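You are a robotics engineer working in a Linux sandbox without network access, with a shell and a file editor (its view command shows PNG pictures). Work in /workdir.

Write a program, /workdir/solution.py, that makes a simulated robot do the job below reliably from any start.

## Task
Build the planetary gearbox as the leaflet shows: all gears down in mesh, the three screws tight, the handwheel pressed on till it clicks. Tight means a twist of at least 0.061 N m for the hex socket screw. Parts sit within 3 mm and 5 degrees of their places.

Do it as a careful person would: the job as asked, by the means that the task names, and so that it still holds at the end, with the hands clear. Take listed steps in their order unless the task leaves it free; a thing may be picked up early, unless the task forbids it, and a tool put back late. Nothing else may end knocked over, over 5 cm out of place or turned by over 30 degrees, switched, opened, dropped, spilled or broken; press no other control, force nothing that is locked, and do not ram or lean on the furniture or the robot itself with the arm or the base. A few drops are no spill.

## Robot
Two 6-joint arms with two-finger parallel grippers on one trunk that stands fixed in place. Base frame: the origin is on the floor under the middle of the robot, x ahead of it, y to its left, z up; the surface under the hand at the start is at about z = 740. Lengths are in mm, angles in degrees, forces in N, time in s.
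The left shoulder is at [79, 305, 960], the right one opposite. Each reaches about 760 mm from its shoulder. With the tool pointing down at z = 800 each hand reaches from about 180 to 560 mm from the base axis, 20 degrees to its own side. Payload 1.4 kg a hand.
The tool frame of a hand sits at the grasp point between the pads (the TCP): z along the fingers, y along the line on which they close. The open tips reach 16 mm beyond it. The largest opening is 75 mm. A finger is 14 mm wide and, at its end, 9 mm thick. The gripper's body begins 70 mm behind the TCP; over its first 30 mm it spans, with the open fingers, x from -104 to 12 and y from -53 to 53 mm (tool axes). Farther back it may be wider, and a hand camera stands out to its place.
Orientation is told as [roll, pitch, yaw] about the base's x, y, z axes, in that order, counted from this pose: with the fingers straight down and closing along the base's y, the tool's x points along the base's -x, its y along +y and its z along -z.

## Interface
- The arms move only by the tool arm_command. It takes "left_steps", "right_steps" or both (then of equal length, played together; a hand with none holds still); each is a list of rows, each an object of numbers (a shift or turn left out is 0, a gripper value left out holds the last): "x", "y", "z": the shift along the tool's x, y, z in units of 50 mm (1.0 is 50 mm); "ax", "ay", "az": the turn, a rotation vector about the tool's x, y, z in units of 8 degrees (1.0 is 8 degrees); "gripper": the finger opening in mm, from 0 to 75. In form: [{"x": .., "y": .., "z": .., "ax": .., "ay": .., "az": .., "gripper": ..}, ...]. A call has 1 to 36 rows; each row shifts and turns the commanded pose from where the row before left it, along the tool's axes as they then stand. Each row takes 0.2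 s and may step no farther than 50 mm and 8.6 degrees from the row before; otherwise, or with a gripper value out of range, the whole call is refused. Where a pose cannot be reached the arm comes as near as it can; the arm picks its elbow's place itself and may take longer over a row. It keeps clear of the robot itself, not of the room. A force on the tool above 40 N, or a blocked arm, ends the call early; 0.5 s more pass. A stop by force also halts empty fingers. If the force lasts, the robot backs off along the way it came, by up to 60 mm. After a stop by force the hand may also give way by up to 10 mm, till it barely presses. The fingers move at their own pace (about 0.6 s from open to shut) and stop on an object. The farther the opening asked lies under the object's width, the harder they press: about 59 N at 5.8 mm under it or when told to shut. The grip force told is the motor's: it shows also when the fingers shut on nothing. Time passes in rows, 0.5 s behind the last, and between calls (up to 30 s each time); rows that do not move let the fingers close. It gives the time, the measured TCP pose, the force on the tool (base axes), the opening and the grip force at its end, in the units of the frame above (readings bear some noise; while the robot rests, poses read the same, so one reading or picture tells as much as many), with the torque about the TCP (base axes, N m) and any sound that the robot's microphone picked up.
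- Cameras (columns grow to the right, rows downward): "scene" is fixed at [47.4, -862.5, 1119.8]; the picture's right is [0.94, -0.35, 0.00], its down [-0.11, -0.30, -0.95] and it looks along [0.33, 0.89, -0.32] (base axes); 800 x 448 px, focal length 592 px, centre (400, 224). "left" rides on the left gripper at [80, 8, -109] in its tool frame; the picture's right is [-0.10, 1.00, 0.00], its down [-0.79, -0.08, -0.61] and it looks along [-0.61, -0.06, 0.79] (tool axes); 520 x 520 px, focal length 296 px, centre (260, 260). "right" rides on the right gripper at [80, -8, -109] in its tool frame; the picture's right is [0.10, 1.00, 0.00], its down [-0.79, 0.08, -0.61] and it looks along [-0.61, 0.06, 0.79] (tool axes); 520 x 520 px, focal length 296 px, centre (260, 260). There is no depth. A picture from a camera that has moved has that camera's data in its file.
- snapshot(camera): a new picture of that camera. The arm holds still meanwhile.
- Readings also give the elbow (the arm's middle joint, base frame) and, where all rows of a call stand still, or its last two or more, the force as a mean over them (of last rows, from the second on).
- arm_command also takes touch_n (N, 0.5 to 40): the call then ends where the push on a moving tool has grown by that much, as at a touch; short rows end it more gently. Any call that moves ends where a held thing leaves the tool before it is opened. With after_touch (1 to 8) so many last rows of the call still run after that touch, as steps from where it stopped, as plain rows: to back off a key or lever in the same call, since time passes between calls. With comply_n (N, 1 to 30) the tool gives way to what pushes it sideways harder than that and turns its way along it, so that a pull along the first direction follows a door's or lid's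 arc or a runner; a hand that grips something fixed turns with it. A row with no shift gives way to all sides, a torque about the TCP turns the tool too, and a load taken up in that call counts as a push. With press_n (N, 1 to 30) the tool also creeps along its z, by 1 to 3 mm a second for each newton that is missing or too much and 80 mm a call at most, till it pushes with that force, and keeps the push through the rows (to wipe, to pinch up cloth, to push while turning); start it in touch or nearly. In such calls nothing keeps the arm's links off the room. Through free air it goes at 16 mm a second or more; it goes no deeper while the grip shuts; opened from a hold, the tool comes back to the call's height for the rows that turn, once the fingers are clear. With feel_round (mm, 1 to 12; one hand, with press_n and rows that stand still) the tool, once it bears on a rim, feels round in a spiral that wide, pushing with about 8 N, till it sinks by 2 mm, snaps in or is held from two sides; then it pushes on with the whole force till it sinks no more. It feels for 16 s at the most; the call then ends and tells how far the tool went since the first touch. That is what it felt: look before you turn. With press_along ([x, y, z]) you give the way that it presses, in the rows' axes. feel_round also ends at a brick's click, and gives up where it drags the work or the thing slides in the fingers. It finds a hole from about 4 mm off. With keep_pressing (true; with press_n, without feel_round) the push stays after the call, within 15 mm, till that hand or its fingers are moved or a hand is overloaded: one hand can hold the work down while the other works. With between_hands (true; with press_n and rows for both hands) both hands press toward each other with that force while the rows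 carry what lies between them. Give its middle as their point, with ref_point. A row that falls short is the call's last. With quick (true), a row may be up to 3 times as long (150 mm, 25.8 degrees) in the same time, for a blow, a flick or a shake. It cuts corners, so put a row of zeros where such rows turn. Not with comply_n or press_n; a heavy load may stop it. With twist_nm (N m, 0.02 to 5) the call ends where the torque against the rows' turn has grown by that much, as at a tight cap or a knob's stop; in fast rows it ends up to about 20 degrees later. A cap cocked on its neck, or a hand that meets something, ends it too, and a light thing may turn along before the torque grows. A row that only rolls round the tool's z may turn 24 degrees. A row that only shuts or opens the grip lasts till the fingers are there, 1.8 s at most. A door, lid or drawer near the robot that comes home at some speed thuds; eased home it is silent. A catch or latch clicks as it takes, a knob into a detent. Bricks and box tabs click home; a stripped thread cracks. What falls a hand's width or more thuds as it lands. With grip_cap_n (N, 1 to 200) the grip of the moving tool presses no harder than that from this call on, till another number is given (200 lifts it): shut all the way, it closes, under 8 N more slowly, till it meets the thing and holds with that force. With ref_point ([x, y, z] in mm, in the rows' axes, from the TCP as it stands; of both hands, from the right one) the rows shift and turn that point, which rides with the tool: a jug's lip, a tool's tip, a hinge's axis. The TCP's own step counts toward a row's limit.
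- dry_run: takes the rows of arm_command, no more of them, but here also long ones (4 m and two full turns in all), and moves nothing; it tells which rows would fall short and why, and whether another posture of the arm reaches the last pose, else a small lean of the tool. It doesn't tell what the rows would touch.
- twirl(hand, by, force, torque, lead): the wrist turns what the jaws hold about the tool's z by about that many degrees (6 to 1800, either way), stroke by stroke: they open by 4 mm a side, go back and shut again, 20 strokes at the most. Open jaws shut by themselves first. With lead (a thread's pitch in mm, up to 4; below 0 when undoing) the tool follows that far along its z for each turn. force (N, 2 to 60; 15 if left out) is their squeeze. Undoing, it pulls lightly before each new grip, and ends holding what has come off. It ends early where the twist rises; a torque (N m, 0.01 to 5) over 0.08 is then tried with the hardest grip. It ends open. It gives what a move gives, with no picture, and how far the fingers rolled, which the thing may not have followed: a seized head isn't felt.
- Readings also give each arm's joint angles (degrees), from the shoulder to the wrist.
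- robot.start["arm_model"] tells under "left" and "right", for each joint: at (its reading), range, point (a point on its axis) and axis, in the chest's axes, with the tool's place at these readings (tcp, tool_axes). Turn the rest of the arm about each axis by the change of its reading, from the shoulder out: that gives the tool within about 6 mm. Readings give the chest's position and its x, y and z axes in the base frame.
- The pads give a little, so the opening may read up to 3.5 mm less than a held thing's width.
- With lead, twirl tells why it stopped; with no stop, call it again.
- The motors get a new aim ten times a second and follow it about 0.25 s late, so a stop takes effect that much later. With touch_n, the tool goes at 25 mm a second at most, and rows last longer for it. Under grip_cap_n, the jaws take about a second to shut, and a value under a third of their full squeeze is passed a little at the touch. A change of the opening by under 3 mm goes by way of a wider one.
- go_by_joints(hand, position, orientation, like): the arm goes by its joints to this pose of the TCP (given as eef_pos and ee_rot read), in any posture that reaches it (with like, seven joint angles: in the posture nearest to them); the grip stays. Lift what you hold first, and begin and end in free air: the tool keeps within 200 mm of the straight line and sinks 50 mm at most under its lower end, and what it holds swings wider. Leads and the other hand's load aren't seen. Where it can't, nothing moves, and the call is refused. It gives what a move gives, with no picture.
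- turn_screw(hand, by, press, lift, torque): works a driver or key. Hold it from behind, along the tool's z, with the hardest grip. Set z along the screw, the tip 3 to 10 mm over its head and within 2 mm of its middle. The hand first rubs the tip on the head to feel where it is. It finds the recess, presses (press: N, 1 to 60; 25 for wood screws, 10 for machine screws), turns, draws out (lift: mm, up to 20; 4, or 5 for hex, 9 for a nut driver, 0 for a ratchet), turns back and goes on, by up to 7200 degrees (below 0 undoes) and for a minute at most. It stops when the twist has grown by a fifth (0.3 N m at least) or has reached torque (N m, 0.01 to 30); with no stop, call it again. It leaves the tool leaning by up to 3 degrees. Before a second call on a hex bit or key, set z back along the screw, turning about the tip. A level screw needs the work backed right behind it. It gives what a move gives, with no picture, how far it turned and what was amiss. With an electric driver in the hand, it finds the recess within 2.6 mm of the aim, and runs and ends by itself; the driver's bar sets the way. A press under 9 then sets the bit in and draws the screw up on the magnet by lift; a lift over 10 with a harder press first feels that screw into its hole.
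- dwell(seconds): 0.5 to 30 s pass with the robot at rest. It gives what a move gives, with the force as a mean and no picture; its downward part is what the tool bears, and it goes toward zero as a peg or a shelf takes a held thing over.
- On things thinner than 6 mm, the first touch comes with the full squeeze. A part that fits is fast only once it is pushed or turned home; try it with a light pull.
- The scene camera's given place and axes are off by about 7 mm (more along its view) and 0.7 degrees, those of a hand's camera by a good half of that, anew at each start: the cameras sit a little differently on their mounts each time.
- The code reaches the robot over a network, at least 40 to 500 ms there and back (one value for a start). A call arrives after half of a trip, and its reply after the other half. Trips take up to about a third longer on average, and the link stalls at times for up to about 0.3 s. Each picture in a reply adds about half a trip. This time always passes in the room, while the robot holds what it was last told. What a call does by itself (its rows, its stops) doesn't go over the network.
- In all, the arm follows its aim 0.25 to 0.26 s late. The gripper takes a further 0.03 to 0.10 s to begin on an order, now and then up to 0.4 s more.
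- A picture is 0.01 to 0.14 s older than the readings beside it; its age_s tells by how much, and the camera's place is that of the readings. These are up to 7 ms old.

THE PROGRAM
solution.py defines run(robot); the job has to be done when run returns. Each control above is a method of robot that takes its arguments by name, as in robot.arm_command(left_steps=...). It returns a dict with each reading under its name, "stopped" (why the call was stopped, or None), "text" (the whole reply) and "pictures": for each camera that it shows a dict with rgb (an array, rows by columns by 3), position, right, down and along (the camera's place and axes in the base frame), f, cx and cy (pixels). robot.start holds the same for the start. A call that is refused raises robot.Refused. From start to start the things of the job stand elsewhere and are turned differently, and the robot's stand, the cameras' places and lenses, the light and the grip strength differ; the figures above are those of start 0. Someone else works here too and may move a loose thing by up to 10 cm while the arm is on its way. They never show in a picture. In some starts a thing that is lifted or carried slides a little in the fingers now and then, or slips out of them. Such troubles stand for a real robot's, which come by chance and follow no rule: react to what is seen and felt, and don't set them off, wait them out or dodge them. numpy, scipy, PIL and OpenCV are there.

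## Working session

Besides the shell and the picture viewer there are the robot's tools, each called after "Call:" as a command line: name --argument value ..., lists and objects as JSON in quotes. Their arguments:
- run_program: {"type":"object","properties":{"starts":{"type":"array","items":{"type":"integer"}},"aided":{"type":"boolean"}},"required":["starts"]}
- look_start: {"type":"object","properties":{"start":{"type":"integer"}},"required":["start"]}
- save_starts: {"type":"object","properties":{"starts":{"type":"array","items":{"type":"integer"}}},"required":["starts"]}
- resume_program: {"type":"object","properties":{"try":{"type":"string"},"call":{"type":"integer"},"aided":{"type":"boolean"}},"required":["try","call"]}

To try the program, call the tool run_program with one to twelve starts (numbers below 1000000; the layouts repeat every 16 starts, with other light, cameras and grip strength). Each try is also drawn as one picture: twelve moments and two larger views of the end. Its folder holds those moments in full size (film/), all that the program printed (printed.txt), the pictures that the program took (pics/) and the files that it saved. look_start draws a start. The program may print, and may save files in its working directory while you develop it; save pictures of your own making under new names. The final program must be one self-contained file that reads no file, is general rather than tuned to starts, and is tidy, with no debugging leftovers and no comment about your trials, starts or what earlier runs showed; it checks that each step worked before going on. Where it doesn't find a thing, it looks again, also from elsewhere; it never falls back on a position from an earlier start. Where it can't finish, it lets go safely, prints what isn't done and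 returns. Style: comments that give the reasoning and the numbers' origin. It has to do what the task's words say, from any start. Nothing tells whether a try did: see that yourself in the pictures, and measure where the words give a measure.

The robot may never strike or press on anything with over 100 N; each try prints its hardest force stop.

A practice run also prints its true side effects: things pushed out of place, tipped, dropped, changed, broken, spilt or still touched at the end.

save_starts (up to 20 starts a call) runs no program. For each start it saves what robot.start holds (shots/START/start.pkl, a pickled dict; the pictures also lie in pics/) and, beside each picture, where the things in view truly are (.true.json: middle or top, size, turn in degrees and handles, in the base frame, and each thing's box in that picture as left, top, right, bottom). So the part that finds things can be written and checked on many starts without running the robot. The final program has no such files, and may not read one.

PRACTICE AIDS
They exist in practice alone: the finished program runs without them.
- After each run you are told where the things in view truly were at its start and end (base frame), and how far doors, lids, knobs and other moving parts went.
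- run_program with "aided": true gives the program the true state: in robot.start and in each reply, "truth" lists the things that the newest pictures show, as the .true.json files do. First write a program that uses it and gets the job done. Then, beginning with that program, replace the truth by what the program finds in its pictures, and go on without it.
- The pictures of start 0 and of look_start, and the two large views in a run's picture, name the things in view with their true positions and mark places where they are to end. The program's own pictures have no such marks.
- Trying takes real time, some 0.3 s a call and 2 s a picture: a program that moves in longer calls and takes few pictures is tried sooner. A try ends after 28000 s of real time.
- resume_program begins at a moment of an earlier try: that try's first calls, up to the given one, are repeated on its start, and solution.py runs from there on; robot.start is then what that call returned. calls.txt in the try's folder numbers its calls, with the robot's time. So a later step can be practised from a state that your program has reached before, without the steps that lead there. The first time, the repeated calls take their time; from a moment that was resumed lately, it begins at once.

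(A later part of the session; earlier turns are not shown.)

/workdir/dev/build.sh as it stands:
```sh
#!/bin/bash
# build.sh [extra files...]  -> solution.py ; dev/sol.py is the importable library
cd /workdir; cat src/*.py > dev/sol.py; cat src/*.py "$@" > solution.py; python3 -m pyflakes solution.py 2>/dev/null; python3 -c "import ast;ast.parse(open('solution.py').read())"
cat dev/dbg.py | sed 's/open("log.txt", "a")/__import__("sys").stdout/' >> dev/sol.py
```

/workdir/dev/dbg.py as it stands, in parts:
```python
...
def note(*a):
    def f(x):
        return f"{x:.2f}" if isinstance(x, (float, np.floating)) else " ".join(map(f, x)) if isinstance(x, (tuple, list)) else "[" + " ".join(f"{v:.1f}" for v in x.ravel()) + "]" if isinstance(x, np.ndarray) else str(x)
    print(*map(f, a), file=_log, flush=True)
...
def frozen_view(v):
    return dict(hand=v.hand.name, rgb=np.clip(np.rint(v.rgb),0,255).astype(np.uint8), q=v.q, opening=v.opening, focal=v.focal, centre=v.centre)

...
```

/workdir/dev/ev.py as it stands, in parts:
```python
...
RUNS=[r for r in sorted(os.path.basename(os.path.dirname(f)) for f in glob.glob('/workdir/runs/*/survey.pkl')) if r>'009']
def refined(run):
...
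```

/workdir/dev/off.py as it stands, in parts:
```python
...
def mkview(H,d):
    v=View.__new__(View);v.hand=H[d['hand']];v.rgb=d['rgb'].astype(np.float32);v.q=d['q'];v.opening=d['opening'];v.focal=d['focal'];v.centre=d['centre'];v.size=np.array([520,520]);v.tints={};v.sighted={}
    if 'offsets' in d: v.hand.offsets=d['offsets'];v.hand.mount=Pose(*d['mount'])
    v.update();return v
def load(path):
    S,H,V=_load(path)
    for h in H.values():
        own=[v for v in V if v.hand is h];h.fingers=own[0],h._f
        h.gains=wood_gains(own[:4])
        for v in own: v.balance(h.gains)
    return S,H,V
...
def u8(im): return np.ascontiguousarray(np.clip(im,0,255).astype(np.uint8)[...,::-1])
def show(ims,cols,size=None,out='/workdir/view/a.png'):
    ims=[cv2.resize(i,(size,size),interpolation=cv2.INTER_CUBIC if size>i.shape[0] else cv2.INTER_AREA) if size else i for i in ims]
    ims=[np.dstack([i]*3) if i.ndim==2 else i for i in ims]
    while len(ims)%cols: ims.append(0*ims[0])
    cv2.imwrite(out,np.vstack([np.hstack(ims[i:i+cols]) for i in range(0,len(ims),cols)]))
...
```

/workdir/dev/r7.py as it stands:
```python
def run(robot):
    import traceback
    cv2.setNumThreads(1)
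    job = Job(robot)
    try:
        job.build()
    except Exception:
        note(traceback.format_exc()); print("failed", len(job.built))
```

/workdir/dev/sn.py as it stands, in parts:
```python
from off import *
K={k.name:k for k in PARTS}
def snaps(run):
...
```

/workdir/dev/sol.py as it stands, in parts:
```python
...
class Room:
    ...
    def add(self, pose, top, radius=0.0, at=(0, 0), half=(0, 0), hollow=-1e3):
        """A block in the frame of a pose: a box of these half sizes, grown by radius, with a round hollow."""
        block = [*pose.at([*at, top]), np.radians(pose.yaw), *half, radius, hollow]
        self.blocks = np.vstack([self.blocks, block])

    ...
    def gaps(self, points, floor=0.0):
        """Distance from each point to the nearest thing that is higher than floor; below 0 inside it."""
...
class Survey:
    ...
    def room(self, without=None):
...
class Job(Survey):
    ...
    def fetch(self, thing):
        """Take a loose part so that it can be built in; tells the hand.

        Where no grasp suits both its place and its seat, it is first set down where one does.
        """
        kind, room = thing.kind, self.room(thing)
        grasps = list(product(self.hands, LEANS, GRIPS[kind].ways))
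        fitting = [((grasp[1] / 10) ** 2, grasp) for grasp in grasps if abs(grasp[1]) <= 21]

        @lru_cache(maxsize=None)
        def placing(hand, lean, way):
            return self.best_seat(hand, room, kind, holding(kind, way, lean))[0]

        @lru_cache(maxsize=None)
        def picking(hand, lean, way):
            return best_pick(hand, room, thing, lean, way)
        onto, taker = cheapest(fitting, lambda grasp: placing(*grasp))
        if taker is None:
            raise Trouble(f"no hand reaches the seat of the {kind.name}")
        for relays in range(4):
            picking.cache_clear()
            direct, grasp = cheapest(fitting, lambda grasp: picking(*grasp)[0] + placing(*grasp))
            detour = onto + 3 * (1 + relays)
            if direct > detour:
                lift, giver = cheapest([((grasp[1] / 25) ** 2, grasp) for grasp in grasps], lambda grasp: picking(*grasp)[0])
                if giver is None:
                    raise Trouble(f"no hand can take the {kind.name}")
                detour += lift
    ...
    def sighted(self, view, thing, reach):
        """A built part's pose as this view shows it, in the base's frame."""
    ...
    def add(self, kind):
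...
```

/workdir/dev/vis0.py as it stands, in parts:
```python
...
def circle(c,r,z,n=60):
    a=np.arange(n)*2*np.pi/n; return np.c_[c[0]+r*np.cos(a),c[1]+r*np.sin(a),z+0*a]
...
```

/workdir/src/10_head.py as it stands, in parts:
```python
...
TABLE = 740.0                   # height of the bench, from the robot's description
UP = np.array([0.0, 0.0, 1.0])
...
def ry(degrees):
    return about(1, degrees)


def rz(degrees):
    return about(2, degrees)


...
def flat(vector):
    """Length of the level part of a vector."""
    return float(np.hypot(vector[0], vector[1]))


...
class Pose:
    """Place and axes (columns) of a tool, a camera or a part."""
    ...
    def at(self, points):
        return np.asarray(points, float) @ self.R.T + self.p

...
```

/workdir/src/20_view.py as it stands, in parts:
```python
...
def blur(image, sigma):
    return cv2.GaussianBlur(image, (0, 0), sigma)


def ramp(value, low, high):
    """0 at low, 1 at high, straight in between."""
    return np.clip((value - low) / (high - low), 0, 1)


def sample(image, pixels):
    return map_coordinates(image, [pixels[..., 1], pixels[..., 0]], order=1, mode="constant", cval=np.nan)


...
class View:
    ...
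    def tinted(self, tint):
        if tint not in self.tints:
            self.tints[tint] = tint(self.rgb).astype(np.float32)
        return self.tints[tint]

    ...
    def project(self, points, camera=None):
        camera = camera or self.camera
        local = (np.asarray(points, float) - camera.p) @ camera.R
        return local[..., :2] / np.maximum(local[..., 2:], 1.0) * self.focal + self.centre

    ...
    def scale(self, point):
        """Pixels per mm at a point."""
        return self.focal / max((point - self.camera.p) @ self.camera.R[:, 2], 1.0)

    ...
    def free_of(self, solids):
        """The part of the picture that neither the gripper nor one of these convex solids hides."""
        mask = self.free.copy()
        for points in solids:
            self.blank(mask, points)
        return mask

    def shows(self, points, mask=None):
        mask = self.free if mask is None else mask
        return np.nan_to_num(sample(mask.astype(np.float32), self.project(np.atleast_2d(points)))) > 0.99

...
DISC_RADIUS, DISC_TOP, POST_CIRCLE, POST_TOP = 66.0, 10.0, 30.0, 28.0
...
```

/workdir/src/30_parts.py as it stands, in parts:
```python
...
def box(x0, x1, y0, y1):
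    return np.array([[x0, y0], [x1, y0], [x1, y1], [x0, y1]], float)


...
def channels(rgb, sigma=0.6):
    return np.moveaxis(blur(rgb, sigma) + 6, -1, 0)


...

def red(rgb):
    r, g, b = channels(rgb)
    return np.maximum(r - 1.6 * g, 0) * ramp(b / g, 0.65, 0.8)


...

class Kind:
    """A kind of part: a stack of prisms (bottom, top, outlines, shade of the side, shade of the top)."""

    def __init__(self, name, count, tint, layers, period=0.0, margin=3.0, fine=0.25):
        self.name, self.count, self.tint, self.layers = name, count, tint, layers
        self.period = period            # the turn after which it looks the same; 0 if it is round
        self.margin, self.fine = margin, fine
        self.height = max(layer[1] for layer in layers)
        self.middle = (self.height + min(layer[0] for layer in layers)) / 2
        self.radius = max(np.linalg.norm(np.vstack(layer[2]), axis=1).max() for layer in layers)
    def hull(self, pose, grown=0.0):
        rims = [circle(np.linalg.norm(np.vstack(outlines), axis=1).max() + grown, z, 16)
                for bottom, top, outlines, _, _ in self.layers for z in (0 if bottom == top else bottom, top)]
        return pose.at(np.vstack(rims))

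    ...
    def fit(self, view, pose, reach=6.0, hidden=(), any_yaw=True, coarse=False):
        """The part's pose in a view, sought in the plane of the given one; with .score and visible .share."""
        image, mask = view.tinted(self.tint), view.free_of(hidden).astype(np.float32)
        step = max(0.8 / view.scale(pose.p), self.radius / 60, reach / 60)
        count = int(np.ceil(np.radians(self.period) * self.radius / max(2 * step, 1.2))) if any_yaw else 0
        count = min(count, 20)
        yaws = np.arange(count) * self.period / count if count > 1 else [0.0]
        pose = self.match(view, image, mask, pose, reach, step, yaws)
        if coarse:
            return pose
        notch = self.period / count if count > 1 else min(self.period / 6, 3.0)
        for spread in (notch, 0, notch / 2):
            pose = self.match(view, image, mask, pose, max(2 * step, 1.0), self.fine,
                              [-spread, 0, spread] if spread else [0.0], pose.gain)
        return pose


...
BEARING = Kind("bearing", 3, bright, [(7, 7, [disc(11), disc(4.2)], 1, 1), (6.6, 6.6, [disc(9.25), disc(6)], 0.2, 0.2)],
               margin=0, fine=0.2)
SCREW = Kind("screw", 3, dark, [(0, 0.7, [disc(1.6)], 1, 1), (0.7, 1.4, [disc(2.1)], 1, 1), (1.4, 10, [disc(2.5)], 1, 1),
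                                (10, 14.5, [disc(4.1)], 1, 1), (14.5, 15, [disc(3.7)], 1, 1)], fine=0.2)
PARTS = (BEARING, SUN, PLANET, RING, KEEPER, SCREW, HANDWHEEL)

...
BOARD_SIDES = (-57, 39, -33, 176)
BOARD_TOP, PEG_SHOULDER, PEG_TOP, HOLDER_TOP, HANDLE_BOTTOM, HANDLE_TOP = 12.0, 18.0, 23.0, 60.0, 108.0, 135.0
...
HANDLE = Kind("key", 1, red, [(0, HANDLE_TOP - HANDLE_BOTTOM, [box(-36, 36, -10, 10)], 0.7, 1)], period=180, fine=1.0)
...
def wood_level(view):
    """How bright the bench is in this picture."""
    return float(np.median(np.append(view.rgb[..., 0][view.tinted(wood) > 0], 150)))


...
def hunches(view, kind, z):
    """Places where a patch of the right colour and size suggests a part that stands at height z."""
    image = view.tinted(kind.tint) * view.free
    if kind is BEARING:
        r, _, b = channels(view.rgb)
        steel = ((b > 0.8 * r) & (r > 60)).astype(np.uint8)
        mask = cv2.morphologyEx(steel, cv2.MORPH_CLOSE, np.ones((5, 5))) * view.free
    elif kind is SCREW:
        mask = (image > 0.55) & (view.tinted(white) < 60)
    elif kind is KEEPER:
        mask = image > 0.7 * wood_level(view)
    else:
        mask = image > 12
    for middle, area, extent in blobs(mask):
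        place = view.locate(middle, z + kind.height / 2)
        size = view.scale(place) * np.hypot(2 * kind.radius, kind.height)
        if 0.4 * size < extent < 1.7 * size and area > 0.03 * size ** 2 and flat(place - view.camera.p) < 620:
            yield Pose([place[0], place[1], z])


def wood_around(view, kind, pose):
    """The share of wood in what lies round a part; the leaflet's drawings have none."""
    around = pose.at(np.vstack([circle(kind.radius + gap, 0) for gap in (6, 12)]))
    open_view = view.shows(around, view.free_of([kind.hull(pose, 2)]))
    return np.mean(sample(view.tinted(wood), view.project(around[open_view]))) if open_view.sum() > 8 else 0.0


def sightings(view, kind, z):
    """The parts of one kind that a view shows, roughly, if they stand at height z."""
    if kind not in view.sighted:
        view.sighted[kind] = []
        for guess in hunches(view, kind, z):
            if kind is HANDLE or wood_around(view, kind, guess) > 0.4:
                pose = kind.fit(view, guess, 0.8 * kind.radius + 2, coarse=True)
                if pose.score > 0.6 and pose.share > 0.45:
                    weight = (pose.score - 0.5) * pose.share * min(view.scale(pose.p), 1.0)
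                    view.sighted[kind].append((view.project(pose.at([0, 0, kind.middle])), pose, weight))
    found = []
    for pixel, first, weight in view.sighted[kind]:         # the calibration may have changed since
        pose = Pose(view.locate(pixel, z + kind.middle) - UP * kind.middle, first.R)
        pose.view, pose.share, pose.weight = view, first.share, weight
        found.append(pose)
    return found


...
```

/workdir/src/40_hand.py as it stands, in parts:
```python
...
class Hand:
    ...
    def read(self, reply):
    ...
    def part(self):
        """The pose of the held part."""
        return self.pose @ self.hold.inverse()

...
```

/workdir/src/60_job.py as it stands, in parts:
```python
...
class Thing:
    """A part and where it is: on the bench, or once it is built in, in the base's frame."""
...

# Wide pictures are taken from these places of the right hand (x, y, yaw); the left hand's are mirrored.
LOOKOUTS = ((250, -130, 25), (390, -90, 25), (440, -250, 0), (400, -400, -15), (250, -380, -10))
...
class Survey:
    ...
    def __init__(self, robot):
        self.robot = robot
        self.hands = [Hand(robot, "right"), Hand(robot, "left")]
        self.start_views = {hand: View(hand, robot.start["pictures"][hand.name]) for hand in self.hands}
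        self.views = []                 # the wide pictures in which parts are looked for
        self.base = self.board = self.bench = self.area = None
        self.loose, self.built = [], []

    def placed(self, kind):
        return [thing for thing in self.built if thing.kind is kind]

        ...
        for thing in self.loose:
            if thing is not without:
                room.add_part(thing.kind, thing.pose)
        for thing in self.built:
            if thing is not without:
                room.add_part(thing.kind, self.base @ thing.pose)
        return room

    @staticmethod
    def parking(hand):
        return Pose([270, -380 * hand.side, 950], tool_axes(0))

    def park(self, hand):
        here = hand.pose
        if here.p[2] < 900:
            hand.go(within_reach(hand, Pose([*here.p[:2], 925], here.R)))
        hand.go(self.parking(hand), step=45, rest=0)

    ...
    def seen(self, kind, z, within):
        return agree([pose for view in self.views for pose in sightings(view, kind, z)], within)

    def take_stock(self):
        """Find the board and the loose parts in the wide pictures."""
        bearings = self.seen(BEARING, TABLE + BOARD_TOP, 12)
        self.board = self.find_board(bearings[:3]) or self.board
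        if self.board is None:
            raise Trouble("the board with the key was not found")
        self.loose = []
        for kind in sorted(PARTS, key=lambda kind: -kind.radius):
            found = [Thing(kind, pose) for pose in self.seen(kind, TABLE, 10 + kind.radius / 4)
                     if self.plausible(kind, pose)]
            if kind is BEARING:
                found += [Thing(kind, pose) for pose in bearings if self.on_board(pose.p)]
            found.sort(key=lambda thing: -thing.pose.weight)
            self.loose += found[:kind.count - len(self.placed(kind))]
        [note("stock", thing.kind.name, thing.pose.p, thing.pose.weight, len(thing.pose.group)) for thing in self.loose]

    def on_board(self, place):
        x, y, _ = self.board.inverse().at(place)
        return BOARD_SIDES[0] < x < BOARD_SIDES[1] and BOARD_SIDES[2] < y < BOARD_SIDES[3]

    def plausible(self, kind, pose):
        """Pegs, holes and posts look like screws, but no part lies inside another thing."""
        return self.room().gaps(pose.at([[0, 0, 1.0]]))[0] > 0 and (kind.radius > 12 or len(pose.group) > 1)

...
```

```bash
cd /workdir
python3 - <<'EOF'
import json,glob
for f in glob.glob('/workdir/shots/6/pics/*.true.json'):
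    d=json.load(open(f));d=d if isinstance(d,list) else d['things']
    for t in d:
        if 'screw' in t['name'] and t['tilt'] or 'handw' in t['name']: print(t)
EOF
python3 - <<'EOF'
p='/workdir/dev/dbg.py';s=open(p).read()
s=s.replace("rgb=np.clip(np.rint(v.rgb),0,255).astype(np.uint8)","jpg=cv2.imencode('.jpg',np.clip(np.rint(v.rgb),0,255).astype(np.uint8)[...,::-1],[cv2.IMWRITE_JPEG_QUALITY,97,cv2.IMWRITE_JPEG_SAMPLING_FACTOR,cv2.IMWRITE_JPEG_SAMPLING_FACTOR_444])[1]")
open(p,'w').write(s)
p='/workdir/dev/off.py';s=open(p).read()
s=s.replace("v.rgb=d['rgb'].astype(np.float32)","v.rgb=(d['rgb'] if 'rgb' in d else cv2.imdecode(d['jpg'],1)[...,::-1]).astype(np.float32)")
open(p,'w').write(s)
p='/workdir/dev/sn.py';s=open(p).read()
s=s.replace("K={k.name:k for k in PARTS}","K={k.name:k for k in (*PARTS,LYING)}")
open(p,'w').write(s)

p='/workdir/src/30_parts.py';s=open(p).read()
s=s.replace('''def red(rgb):
    r, g, b = channels(rgb)
    return np.maximum(r - 1.6 * g, 0) * ramp(b / g, 0.65, 0.8)
''','''def red(rgb):
    r, g, b = channels(rgb)
    return np.maximum(r - 1.2 * g, 0) * ramp(r / g, 1.25, 1.45) * ramp(b / g, 0.65, 0.8)
''')
s=s.replace('''class Kind:
''','''@lru_cache(maxsize=None)
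def evened(tint):
    """A tint against its strongest value nearby, which takes out the fingers' shadows."""
    def even(rgb):
        image = tint(rgb).astype(np.float32)
        return image / (blur(cv2.dilate(image, np.ones((9, 9), np.uint8)), 2.2) + 6)
    return tint if tint in (bright, dark) else even


class Kind:
''')
s=s.replace('''        image, mask = view.tinted(self.tint), view.free_of(hidden).astype(np.float32)
        step =''','''        image, mask = view.tinted(evened(self.tint)), view.free_of(hidden).astype(np.float32)
        step =''')
s=s.replace('''PARTS = (BEARING''','''# A screw that has fallen over rests on its head's edge and its tip, which points along x and 11.5 degrees down.
LYING = Kind("lying screw", 0, dark, [
    (max(z - half, 0), z + half, [box(x0, x1, -width, width)], 1, 1)
    for x0, x1, z, radius in ((-7.1, -2.4, 4.6, 4.2), (-2.4, 2, 3.7, 2.5), (2, 6.2, 2.85, 2.5), (6.2, 7.5, 2.3, 1.9))
    for half, width in radius * np.array([[0.97, 0.35], [0.72, 0.72], [0.35, 0.97]])], period=360, fine=0.2)
STOOD_UP = Pose([7.5, 0, 2.2], ry(-78.5))       # the frame of the standing screw in that of the lying one
PARTS = (BEARING''')
s=s.replace('''    elif kind is SCREW:
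        mask''','''    elif kind in (SCREW, LYING):
        mask''')
s=s.replace('''def wood_around(view, kind, pose):
    """The share of wood in what lies round a part; the leaflet's drawings have none."""
    around = pose.at(np.vstack([circle(kind.radius + gap, 0) for gap in (6, 12)]))
    open_view = view.shows(around, view.free_of([kind.hull(pose, 2)]))
    return np.mean(sample(view.tinted(wood), view.project(around[open_view]))) if open_view.sum() > 8 else 0.0
''','''def ground(view, kind, pose):
    """The share of wood in what lies round a part, and how bright that is against the bench."""
    around = pose.at(np.vstack([circle(kind.radius + gap, 0) for gap in (6, 12)]))
    pixels = view.project(around[view.shows(around, view.free_of([kind.hull(pose, 2)]))])
    if len(pixels) < 9:
        return 0.0, 1.0
    return np.mean(sample(view.tinted(wood), pixels)), np.median(sample(view.rgb[..., 0], pixels)) / wood_level(view)
''')
s=s.replace('''            if kind is HANDLE or wood_around(view, kind, guess) > 0.4:
                pose = kind.fit(view, guess, 0.8 * kind.radius + 2, coarse=True)
                if pose.score > 0.6 and pose.share > 0.45:
                    weight = (pose.score - 0.5) * pose.share * min(view.scale(pose.p), 1.0)
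''','''            wooden, paleness = ground(view, kind, guess)
            if kind is HANDLE or wooden > 0.4:          # the leaflet's drawings have no wood round them
                pose = kind.fit(view, guess, 0.8 * kind.radius + 2, coarse=True)
                if pose.score > 0.6 and pose.share > 0.45:
                    weight = (pose.score - 0.5) * pose.share * min(view.scale(pose.p), 1.0)
                    if kind.tint is dark:               # knots look much like screws, and so do slots in pale plywood
                        weight *= ramp(pose.score, 0.6, 0.93) * (0.1 + 0.9 * ramp(paleness, 1.22, 1.08))
''')
open(p,'w').write(s)

p='/workdir/src/60_job.py';s=open(p).read()
old=s[s.index("        self.loose = []\n        for kind in sorted(PARTS"):s.index("        [note(\"stock\"")]
new='''        self.loose = []
        for kind in sorted(PARTS, key=lambda kind: -kind.radius):
            found = [Thing(shape, pose) for shape in shapes(kind)
                     for pose in self.seen(shape, TABLE, 10 + kind.radius / 4) if self.plausible(shape, pose)]
            if kind is BEARING:
                found += [Thing(kind, pose) for pose in bearings if self.on_board(pose.p)]
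            kept = []
            for thing in sorted(found, key=lambda thing: -thing.pose.weight):
                if all(flat(thing.pose.p - other.pose.p) > 14 for other in kept):
                    kept.append(thing)
            kept.sort(key=lambda thing: -thing.pose.weight * 0.3 ** self.failures_at(thing))
            self.loose += kept[:kind.count - len(self.placed(kind))]
'''
s=s.replace(old,new)
s=s.replace('''    def on_board(self, place):''','''    def failures_at(self, thing):
        """How often nothing could be taken from a thing's place; it may only look like a part."""
        return sum(flat(place - thing.pose.p) < 12 for place in self.failed_picks)

    def on_board(self, place):''')
s=s.replace('''        self.loose, self.built = [], []
''','''        self.loose, self.built, self.failed_picks = [], [], []
''')
s=s.replace('''# Wide pictures are taken''','''def shapes(kind):
    """The ways in which a kind of part can lie on the bench."""
    return (SCREW, LYING) if kind is SCREW else (kind,)


# Wide pictures are taken''')
open(p,'w').write(s)
EOF
dev/build.sh dev/dbg.py dev/r7.py; cd dev; cat > t41.py <<'EOF'
from ev import *
from multiprocessing import Pool
def f(run):
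    cv2.setNumThreads(1);sol.note=lambda *a:0
    j=refined(run);t=time.time();j.take_stock();s=f'{run[4:]} {time.time()-t:.0f}s '
    L=[t for t in j.loose if t.kind in(SCREW,LYING)]
    j.loose=[t for t in j.loose if t not in L]
    s+=''.join(str(sum(t.kind is k for t in j.loose)) for k in PARTS if k is not SCREW)+' minw %.1f'%min(t.pose.weight for t in j.loose)
    C=[(k,c) for k in(SCREW,LYING) for c in j.seen(k,TABLE,11) if j.plausible(k,c)]
    for t in L: s+=f" | {t.kind.name[0]} {t.pose.p[0]:.0f},{t.pose.p[1]:.0f} {t.pose.weight:.1f}/{max([c.weight for k,c in C if k is not t.kind and flat(c.p-t.pose.p)<14]+[0]):.1f}"+(f" yaw {t.pose.yaw:.0f}" if t.kind is LYING else '')
    R=[(c.weight,k.name[0],c.p[:2].round()) for k,c in C if min(flat(c.p-t.pose.p) for t in L)>14]
    if R: r=max(R,key=lambda r:r[0]);s+=f' || {r[1]} {r[2]} {r[0]:.2f}'
    return s
if __name__=='__main__':
    for o in Pool(2).imap(f,sys.argv[1:] or RUNS): print(o,flush=True)
EOF
timeout 570 python3 t41.py 019_start38 025_start98 019_start42 009_start44 022_start68 025_start105 019_start40 022_start71 2>&1 | tail
```

```text
{'name': 'hex socket screw', 'centre': [426.0, 24.0, 743.0], 'size': [8.0, 8.0, 15.0], 'yaw': -173.0, 'tilt': 78, 'foot_top_z': [737.0, 750.0], 'box': [341, 283, 347, 291]}
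{'name': 'handwheel', 'centre': [328.0, -379.0, 748.0], 'size': [34.0, 34.0, 16.0], 'yaw': 88.0, 'tilt': 0, 'foot_top_z': [740.0, 756.0], 'box': [453, 157, 467, 172]}
{'name': 'hex socket screw', 'centre': [426.0, 24.0, 743.0], 'size': [8.0, 8.0, 15.0], 'yaw': -173.0, 'tilt': 78, 'foot_top_z': [737.0, 750.0], 'box': [407, 205, 420, 212]}
{'name': 'handwheel', 'centre': [328.0, -379.0, 748.0], 'size': [34.0, 34.0, 16.0], 'yaw': 88.0, 'tilt': 0, 'foot_top_z': [740.0, 756.0], 'box': [11, 77, 60, 120]}
{'name': 'hex socket screw', 'centre': [426.0, 24.0, 743.0], 'size': [8.0, 8.0, 15.0], 'yaw': -173.0, 'tilt': 78, 'foot_top_z': [737.0, 750.0], 'box': [234, 231, 245, 237]}
{'name': 'handwheel', 'centre': [328.0, -379.0, 748.0], 'size': [34.0, 34.0, 16.0], 'yaw': 88.0, 'tilt': 0, 'foot_top_z': [740.0, 756.0]}
start38 110s 313111 minw 2.6 | s 534,-241 4.7/3.9 | s 385,8 4.1/3.0 | l 422,28 1.9/0.2 yaw -91 || l [404. 404.] 0.68
start98 75s 313111 minw 0.8 | s 530,-181 7.3/5.5 | s 408,-421 1.6/0.8 | l 519,469 0.6/0.3 yaw 0 || s [ 655. -384.] 0.56
start42 97s 313111 minw 1.1 | s 451,-89 6.2/4.8 | s 332,-239 4.3/3.2 | s 389,-312 0.8/0.3 || l [398. 444.] 0.53
start44 73s 313111 minw 0.2 | s 533,7 6.9/5.8 | s 439,-148 4.3/3.6 | s 450,-186 1.4/1.0 || l [297.  31.] 0.51
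start68 78s 313111 minw 1.8 | s 519,-220 4.9/4.1 | s 354,-340 2.1/1.9 | l 447,-45 1.8/1.7 yaw -159 || l [335. 118.] 0.54
start105 93s 313111 minw 0.7 | s 416,-268 7.0/4.6 | s 541,-31 6.0/5.4 | s 598,-0 3.2/2.8 || l [534. 458.] 0.67
start40 67s 313111 minw 1.6 | s 310,-83 6.4/4.3 | s 448,-169 6.4/5.1 | s 464,-217 5.7/4.8 || l [359. 350.] 0.98
start71 79s 313111 minw 1.8 | s 471,13 6.1/3.7 | s 481,281 3.7/2.7 | s 550,-78 3.7/3.2 || s [537. -91.] 0.82
```

```bash
cd /workdir && python3 - <<'EOF'
p='/workdir/src/30_parts.py';s=open(p).read()
s=s.replace('''    elif kind in (SCREW, LYING):
        mask''','''    elif kind is SCREW:
        mask''')
old=s[s.index("            wooden, paleness = ground("):s.index("                    view.sighted[kind].append")]
s=s.replace(old,'''            if kind is HANDLE or ground(view, kind, guess)[0] > 0.4:        # the leaflet's drawings are on white
                pose = kind.fit(view, guess, 0.8 * kind.radius + 2, coarse=True)
                if pose.score > (0.52 if kind is SCREW else 0.6) and pose.share > 0.45:     # a screw may be lying
                    weight = (pose.score - 0.5) * pose.share * min(view.scale(pose.p), 1.0)
''')
s+='''

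def judge_screw(views, place, hidden):
    """Whether a dark spot is more like a standing or a lying screw in all the nearest views: kind and pose.

    The pose's weight tells how sure that is. Knots look much like screws, and so do slots in pale plywood.
    """
    views = [view for view in views if view.shows(SCREW.hull(place), view.free_of(hidden)).mean() > 0.5]
    views = sorted(views, key=lambda view: -view.scale(place.p))[:6]
    options = []
    for kind, yaw in [(SCREW, 0)] + [(LYING, yaw) for yaw in range(0, 360, 20)]:
        fits = [kind.fit(view, Pose(place.p, rz(yaw)), 7, hidden, any_yaw=False, coarse=True) for view in views]
        shares = np.array([fit.share ** 2 for fit in fits] + [0.05])
        pose = Pose(np.average([fit.p for fit in fits] + [place.p], 0, shares), rz(yaw))
        pose.score = np.average([fit.score for fit in fits] + [0], weights=shares)
        options.append((kind, pose))
    kind, pose = max(options, key=lambda option: option[1].score)
    paleness = np.median([ground(view, kind, pose)[1] for view in views] + [1])
    pose.weight = 0.01 + ramp(pose.score, 0.6, 0.95) ** 2 * ramp(paleness, 1.22, 1.08)
    pose.group, pose.pale, pose.other = place.group, paleness, max(o[1].score for o in options if o[0] is not kind)
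    return kind, pose
'''
open(p,'w').write(s)

p='/workdir/src/60_job.py';s=open(p).read()
old=s[s.index("        self.loose = []\n        for kind in sorted(PARTS"):s.index("        [note(\"stock\"")]
new='''        self.loose = []
        for kind in sorted(PARTS, key=lambda kind: -kind.radius):
            found = [Thing(kind, pose) for pose in self.seen(kind, TABLE, 10 + kind.radius / 4)
                     if self.plausible(kind, pose)]
            if kind is BEARING:
                found += [Thing(kind, pose) for pose in bearings if self.on_board(pose.p)]
            if kind is SCREW:
                found = [Thing(*judge_screw(self.views, thing.pose, self.solids(thing))) for thing in found[:12]]
                self.judged = found
            kept = []
            for thing in sorted(found, key=lambda thing: -thing.pose.weight * 0.3 ** self.failures_at(thing)):
                if all(flat(thing.pose.p - other.pose.p) > 12 for other in kept):
                    kept.append(thing)
            self.loose += kept[:kind.count - len(self.placed(kind))]
'''
s=s.replace(old,new)
s=s.replace('''def shapes(kind):
    """The ways in which a kind of part can lie on the bench."""
    return (SCREW, LYING) if kind is SCREW else (kind,)


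''','')
s=s.replace('''    @staticmethod
    def parking''','''    def handle(self):
        """A solid that covers the key's handle."""
        return self.board.at(list(product((-39, 39), (-13, 13), (HANDLE_BOTTOM - 3, HANDLE_TOP + 3))))

    def solids(self, thing):
        """Solids that cover what stands near a thing on the bench."""
        board = list(product(np.add(BOARD_SIDES[:2], (-2, 2)), np.add(BOARD_SIDES[2:], (-2, 2)), (0, BOARD_TOP)))
        solids = [self.handle(), self.board.at(board), self.board.at(np.vstack([circle(13, 0), circle(13, HOLDER_TOP)])),
                  self.base.at(np.vstack([circle(DISC_RADIUS + 2, 0), circle(DISC_RADIUS + 2, DISC_TOP)]))]
        return solids + [solid for other in self.loose if other is not thing and flat(other.pose.p - thing.pose.p) < 100
                         for solid in other.kind.solids(other.pose, 1.5)]

    @staticmethod
    def parking''')
open(p,'w').write(s)
EOF
dev/build.sh dev/dbg.py dev/r7.py; cd dev; cat > t41.py <<'EOF'
from ev import *
from multiprocessing import Pool
def f(run):
    cv2.setNumThreads(1);sol.note=lambda *a:0
    j=refined(run);t=time.time();j.take_stock();s=f'{run[9:]} {time.time()-t:.0f}s '
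    L=[t for t in j.loose if t.kind in(SCREW,LYING)]
    O=[t for t in j.loose if t not in L]
    s+=''.join(str(sum(t.kind is k for t in O)) for k in PARTS if k is not SCREW)
    def d(t): return f"{t.kind.name[0]} {t.pose.p[0]:.0f},{t.pose.p[1]:.0f} {t.pose.weight:.2f} ({t.pose.score:.2f}/{t.pose.other:.2f} {t.pose.pale:.2f})"+(f" yaw {t.pose.yaw:.0f}" if t.kind is LYING else '')
    s+=' | '+' | '.join(map(d,L[1:]))
    R=[t for t in j.judged if min(flat(t.pose.p-u.pose.p) for u in L)>12]
    if R: s+=' || '+d(max(R,key=lambda t:t.pose.weight))
    return s
if __name__=='__main__':
    for o in Pool(2).imap(f,sys.argv[1:] or RUNS): print(o,flush=True)
EOF
timeout 570 python3 t41.py  2>&1 | tail -24
```

```text
32 28s 313111 | s 462,118 0.90 (0.93/0.71 1.00) | s 301,-413 0.83 (0.93/0.73 1.09) || l 355,395 0.34 (0.86/0.80 1.14) yaw 0
33 30s 313111 | s 473,-440 0.86 (0.92/0.79 1.01) | s 534,-128 0.70 (0.89/0.76 0.83) || l 437,495 0.16 (0.74/0.60 1.09) yaw 0
37 42s 313111 | s 543,-141 0.87 (0.93/0.72 1.00) | s 469,-135 0.80 (0.91/0.81 1.02) || l 346,106 0.15 (0.73/0.62 0.97) yaw -80
44 34s 313111 | s 450,-186 0.86 (0.92/0.79 0.91) | s 439,-148 0.68 (0.89/0.77 0.97) || l 474,651 0.13 (0.78/0.65 1.16) yaw 80
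38 31s 313111 | s 386,8 0.84 (0.94/0.76 1.09) | l 423,29 0.79 (0.91/0.84 1.02) yaw -80 || l 404,407 0.62 (0.88/0.73 1.09) yaw 0
40 35s 313111 | s 464,-217 0.91 (0.93/0.78 0.98) | s 448,-170 0.91 (0.93/0.74 0.92) || l 414,602 0.33 (0.80/0.63 0.73) yaw 180
42 35s 313111 | s 331,-240 0.88 (0.93/0.67 0.83) | s 388,-311 0.65 (0.88/0.81 0.91) || l 397,447 0.28 (0.86/0.71 1.15) yaw 0
46 38s 313111 | s 554,-280 0.89 (0.93/0.85 0.92) | s 517,-308 0.55 (0.86/0.82 0.90) || l 430,393 0.31 (0.83/0.76 1.13) yaw 0
49 39s 313111 | s 474,-440 0.88 (0.93/0.79 1.00) | s 534,-127 0.65 (0.88/0.72 0.84) || l 387,363 0.16 (0.83/0.77 1.17) yaw 0
55 34s 313111 | s 481,280 0.92 (0.93/0.76 1.05) | s 551,-79 0.90 (0.93/0.75 0.90) || l 426,649 0.04 (0.71/0.62 1.18) yaw 80
62 44s 313111 | s 556,-278 0.89 (0.93/0.86 1.00) | s 518,-306 0.56 (0.86/0.80 0.87) || s 320,-282 0.33 (0.80/0.79 0.98)
59 39s 313111 | s 583,-225 0.93 (0.94/0.79 0.91) | s 500,99 0.92 (0.93/0.77 1.05) || l 451,500 0.04 (0.79/0.63 1.21) yaw 0
65 44s 313111 | s 388,-239 0.86 (0.92/0.74 0.98) | s 534,-127 0.65 (0.88/0.72 0.83) || s 489,748 0.15 (0.73/0.73 0.81)
68 43s 313111 | s 354,-339 0.52 (0.85/0.71 0.97) | s 509,808 0.12 (0.71/0.70 0.98) || l 390,374 0.09 (0.78/0.71 1.18) yaw 0
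71 45s 313111 | s 481,281 0.92 (0.93/0.74 1.04) | s 550,-79 0.91 (0.93/0.78 0.92) || l 425,650 0.05 (0.73/0.64 1.18) yaw 80
80 43s 313111 | s 462,121 0.86 (0.92/0.66 1.04) | s 303,-413 0.50 (0.91/0.71 1.13) || l 354,398 0.21 (0.81/0.74 1.14) yaw 0
81 51s 313111 | s 389,-240 0.80 (0.91/0.75 1.00) | s 535,-127 0.65 (0.88/0.72 0.83) || l 352,-281 0.28 (0.78/0.75 1.00) yaw -60
83 47s 313111 | s 543,5 0.86 (0.92/0.81 0.80) | s 282,10 0.80 (0.91/0.67 1.05) || l 386,206 0.14 (0.73/0.55 0.95) yaw -80
87 43s 313111 | s 473,15 0.93 (0.93/0.79 0.99) | s 551,-77 0.89 (0.93/0.74 0.94) || l 425,651 0.06 (0.75/0.58 1.18) yaw 80
103 44s 313111 | s 474,14 0.89 (0.93/0.78 0.99) | s 552,-80 0.88 (0.93/0.78 0.93) || l 459,506 0.10 (0.84/0.63 1.19) yaw 0
105 40s 313111 | s 597,-1 0.91 (0.93/0.77 1.03) | s 541,-31 0.89 (0.93/0.81 1.06) || l 435,697 0.31 (0.79/0.66 0.45) yaw -100
98 38s 313111 | s 656,-385 0.81 (0.91/0.73 1.02) | s 408,-422 0.81 (0.93/0.71 1.10) || l 442,30 0.13 (0.72/0.53 0.95) yaw -80
```

```bash
cd /workdir/dev && cat > t42.py <<'EOF'
from ev import *
sol.note=lambda *a:0
j=refined('022_start68');j.take_stock()
P=np.array([444,-47,740.])
j.loose=[t for t in j.loose if t.kind not in(SCREW,LYING)]
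for c in j.seen(SCREW,TABLE,11):
    if flat(c.p-P)<25: print(c.p,c.weight,len(c.group),j.plausible(SCREW,c),j.room().gaps(c.at([[0,0,1.]])))
for t in j.judged:
    if flat(t.pose.p-P)<25: print(t.kind.name,t.pose.p,t.pose.weight,t.pose.score,t.pose.other)
hid=j.solids(Thing(SCREW,Pose(P)));ims=[]
for v in sorted(j.views,key=lambda v:-v.scale(P)):
    if v.shows(P).all() and len(ims)<12:
        c=v.project(P+UP*7);w=60;S=200;M=np.array([[-S/w,0,S/2+c[0]*S/w],[0,-S/w,S/2+c[1]*S/w]])
        im=cv2.warpAffine(u8(v.rgb*(0.6+0.4*v.free_of(hid)[...,None])),M,(S,S),flags=cv2.INTER_CUBIC)
        cv2.putText(im,"%.2f %.2f %.2f"%(v.shows(SCREW.hull(Pose(P)),v.free_of(hid)).mean(),SCREW.fit(v,Pose(P),7,hid,coarse=True).score,SCREW.fit(v,Pose(P),7,coarse=True).score),(3,14),0,.5,(0,255,255),1);ims.append(im)
show(ims,6)
EOF
python3 t42.py
```

```text
[443.83 -46.68 740.  ] 2.7454033096969566 9 True [3.42]
screw [443.83 -46.68 740.  ] 0.01 0.0 0.0
```

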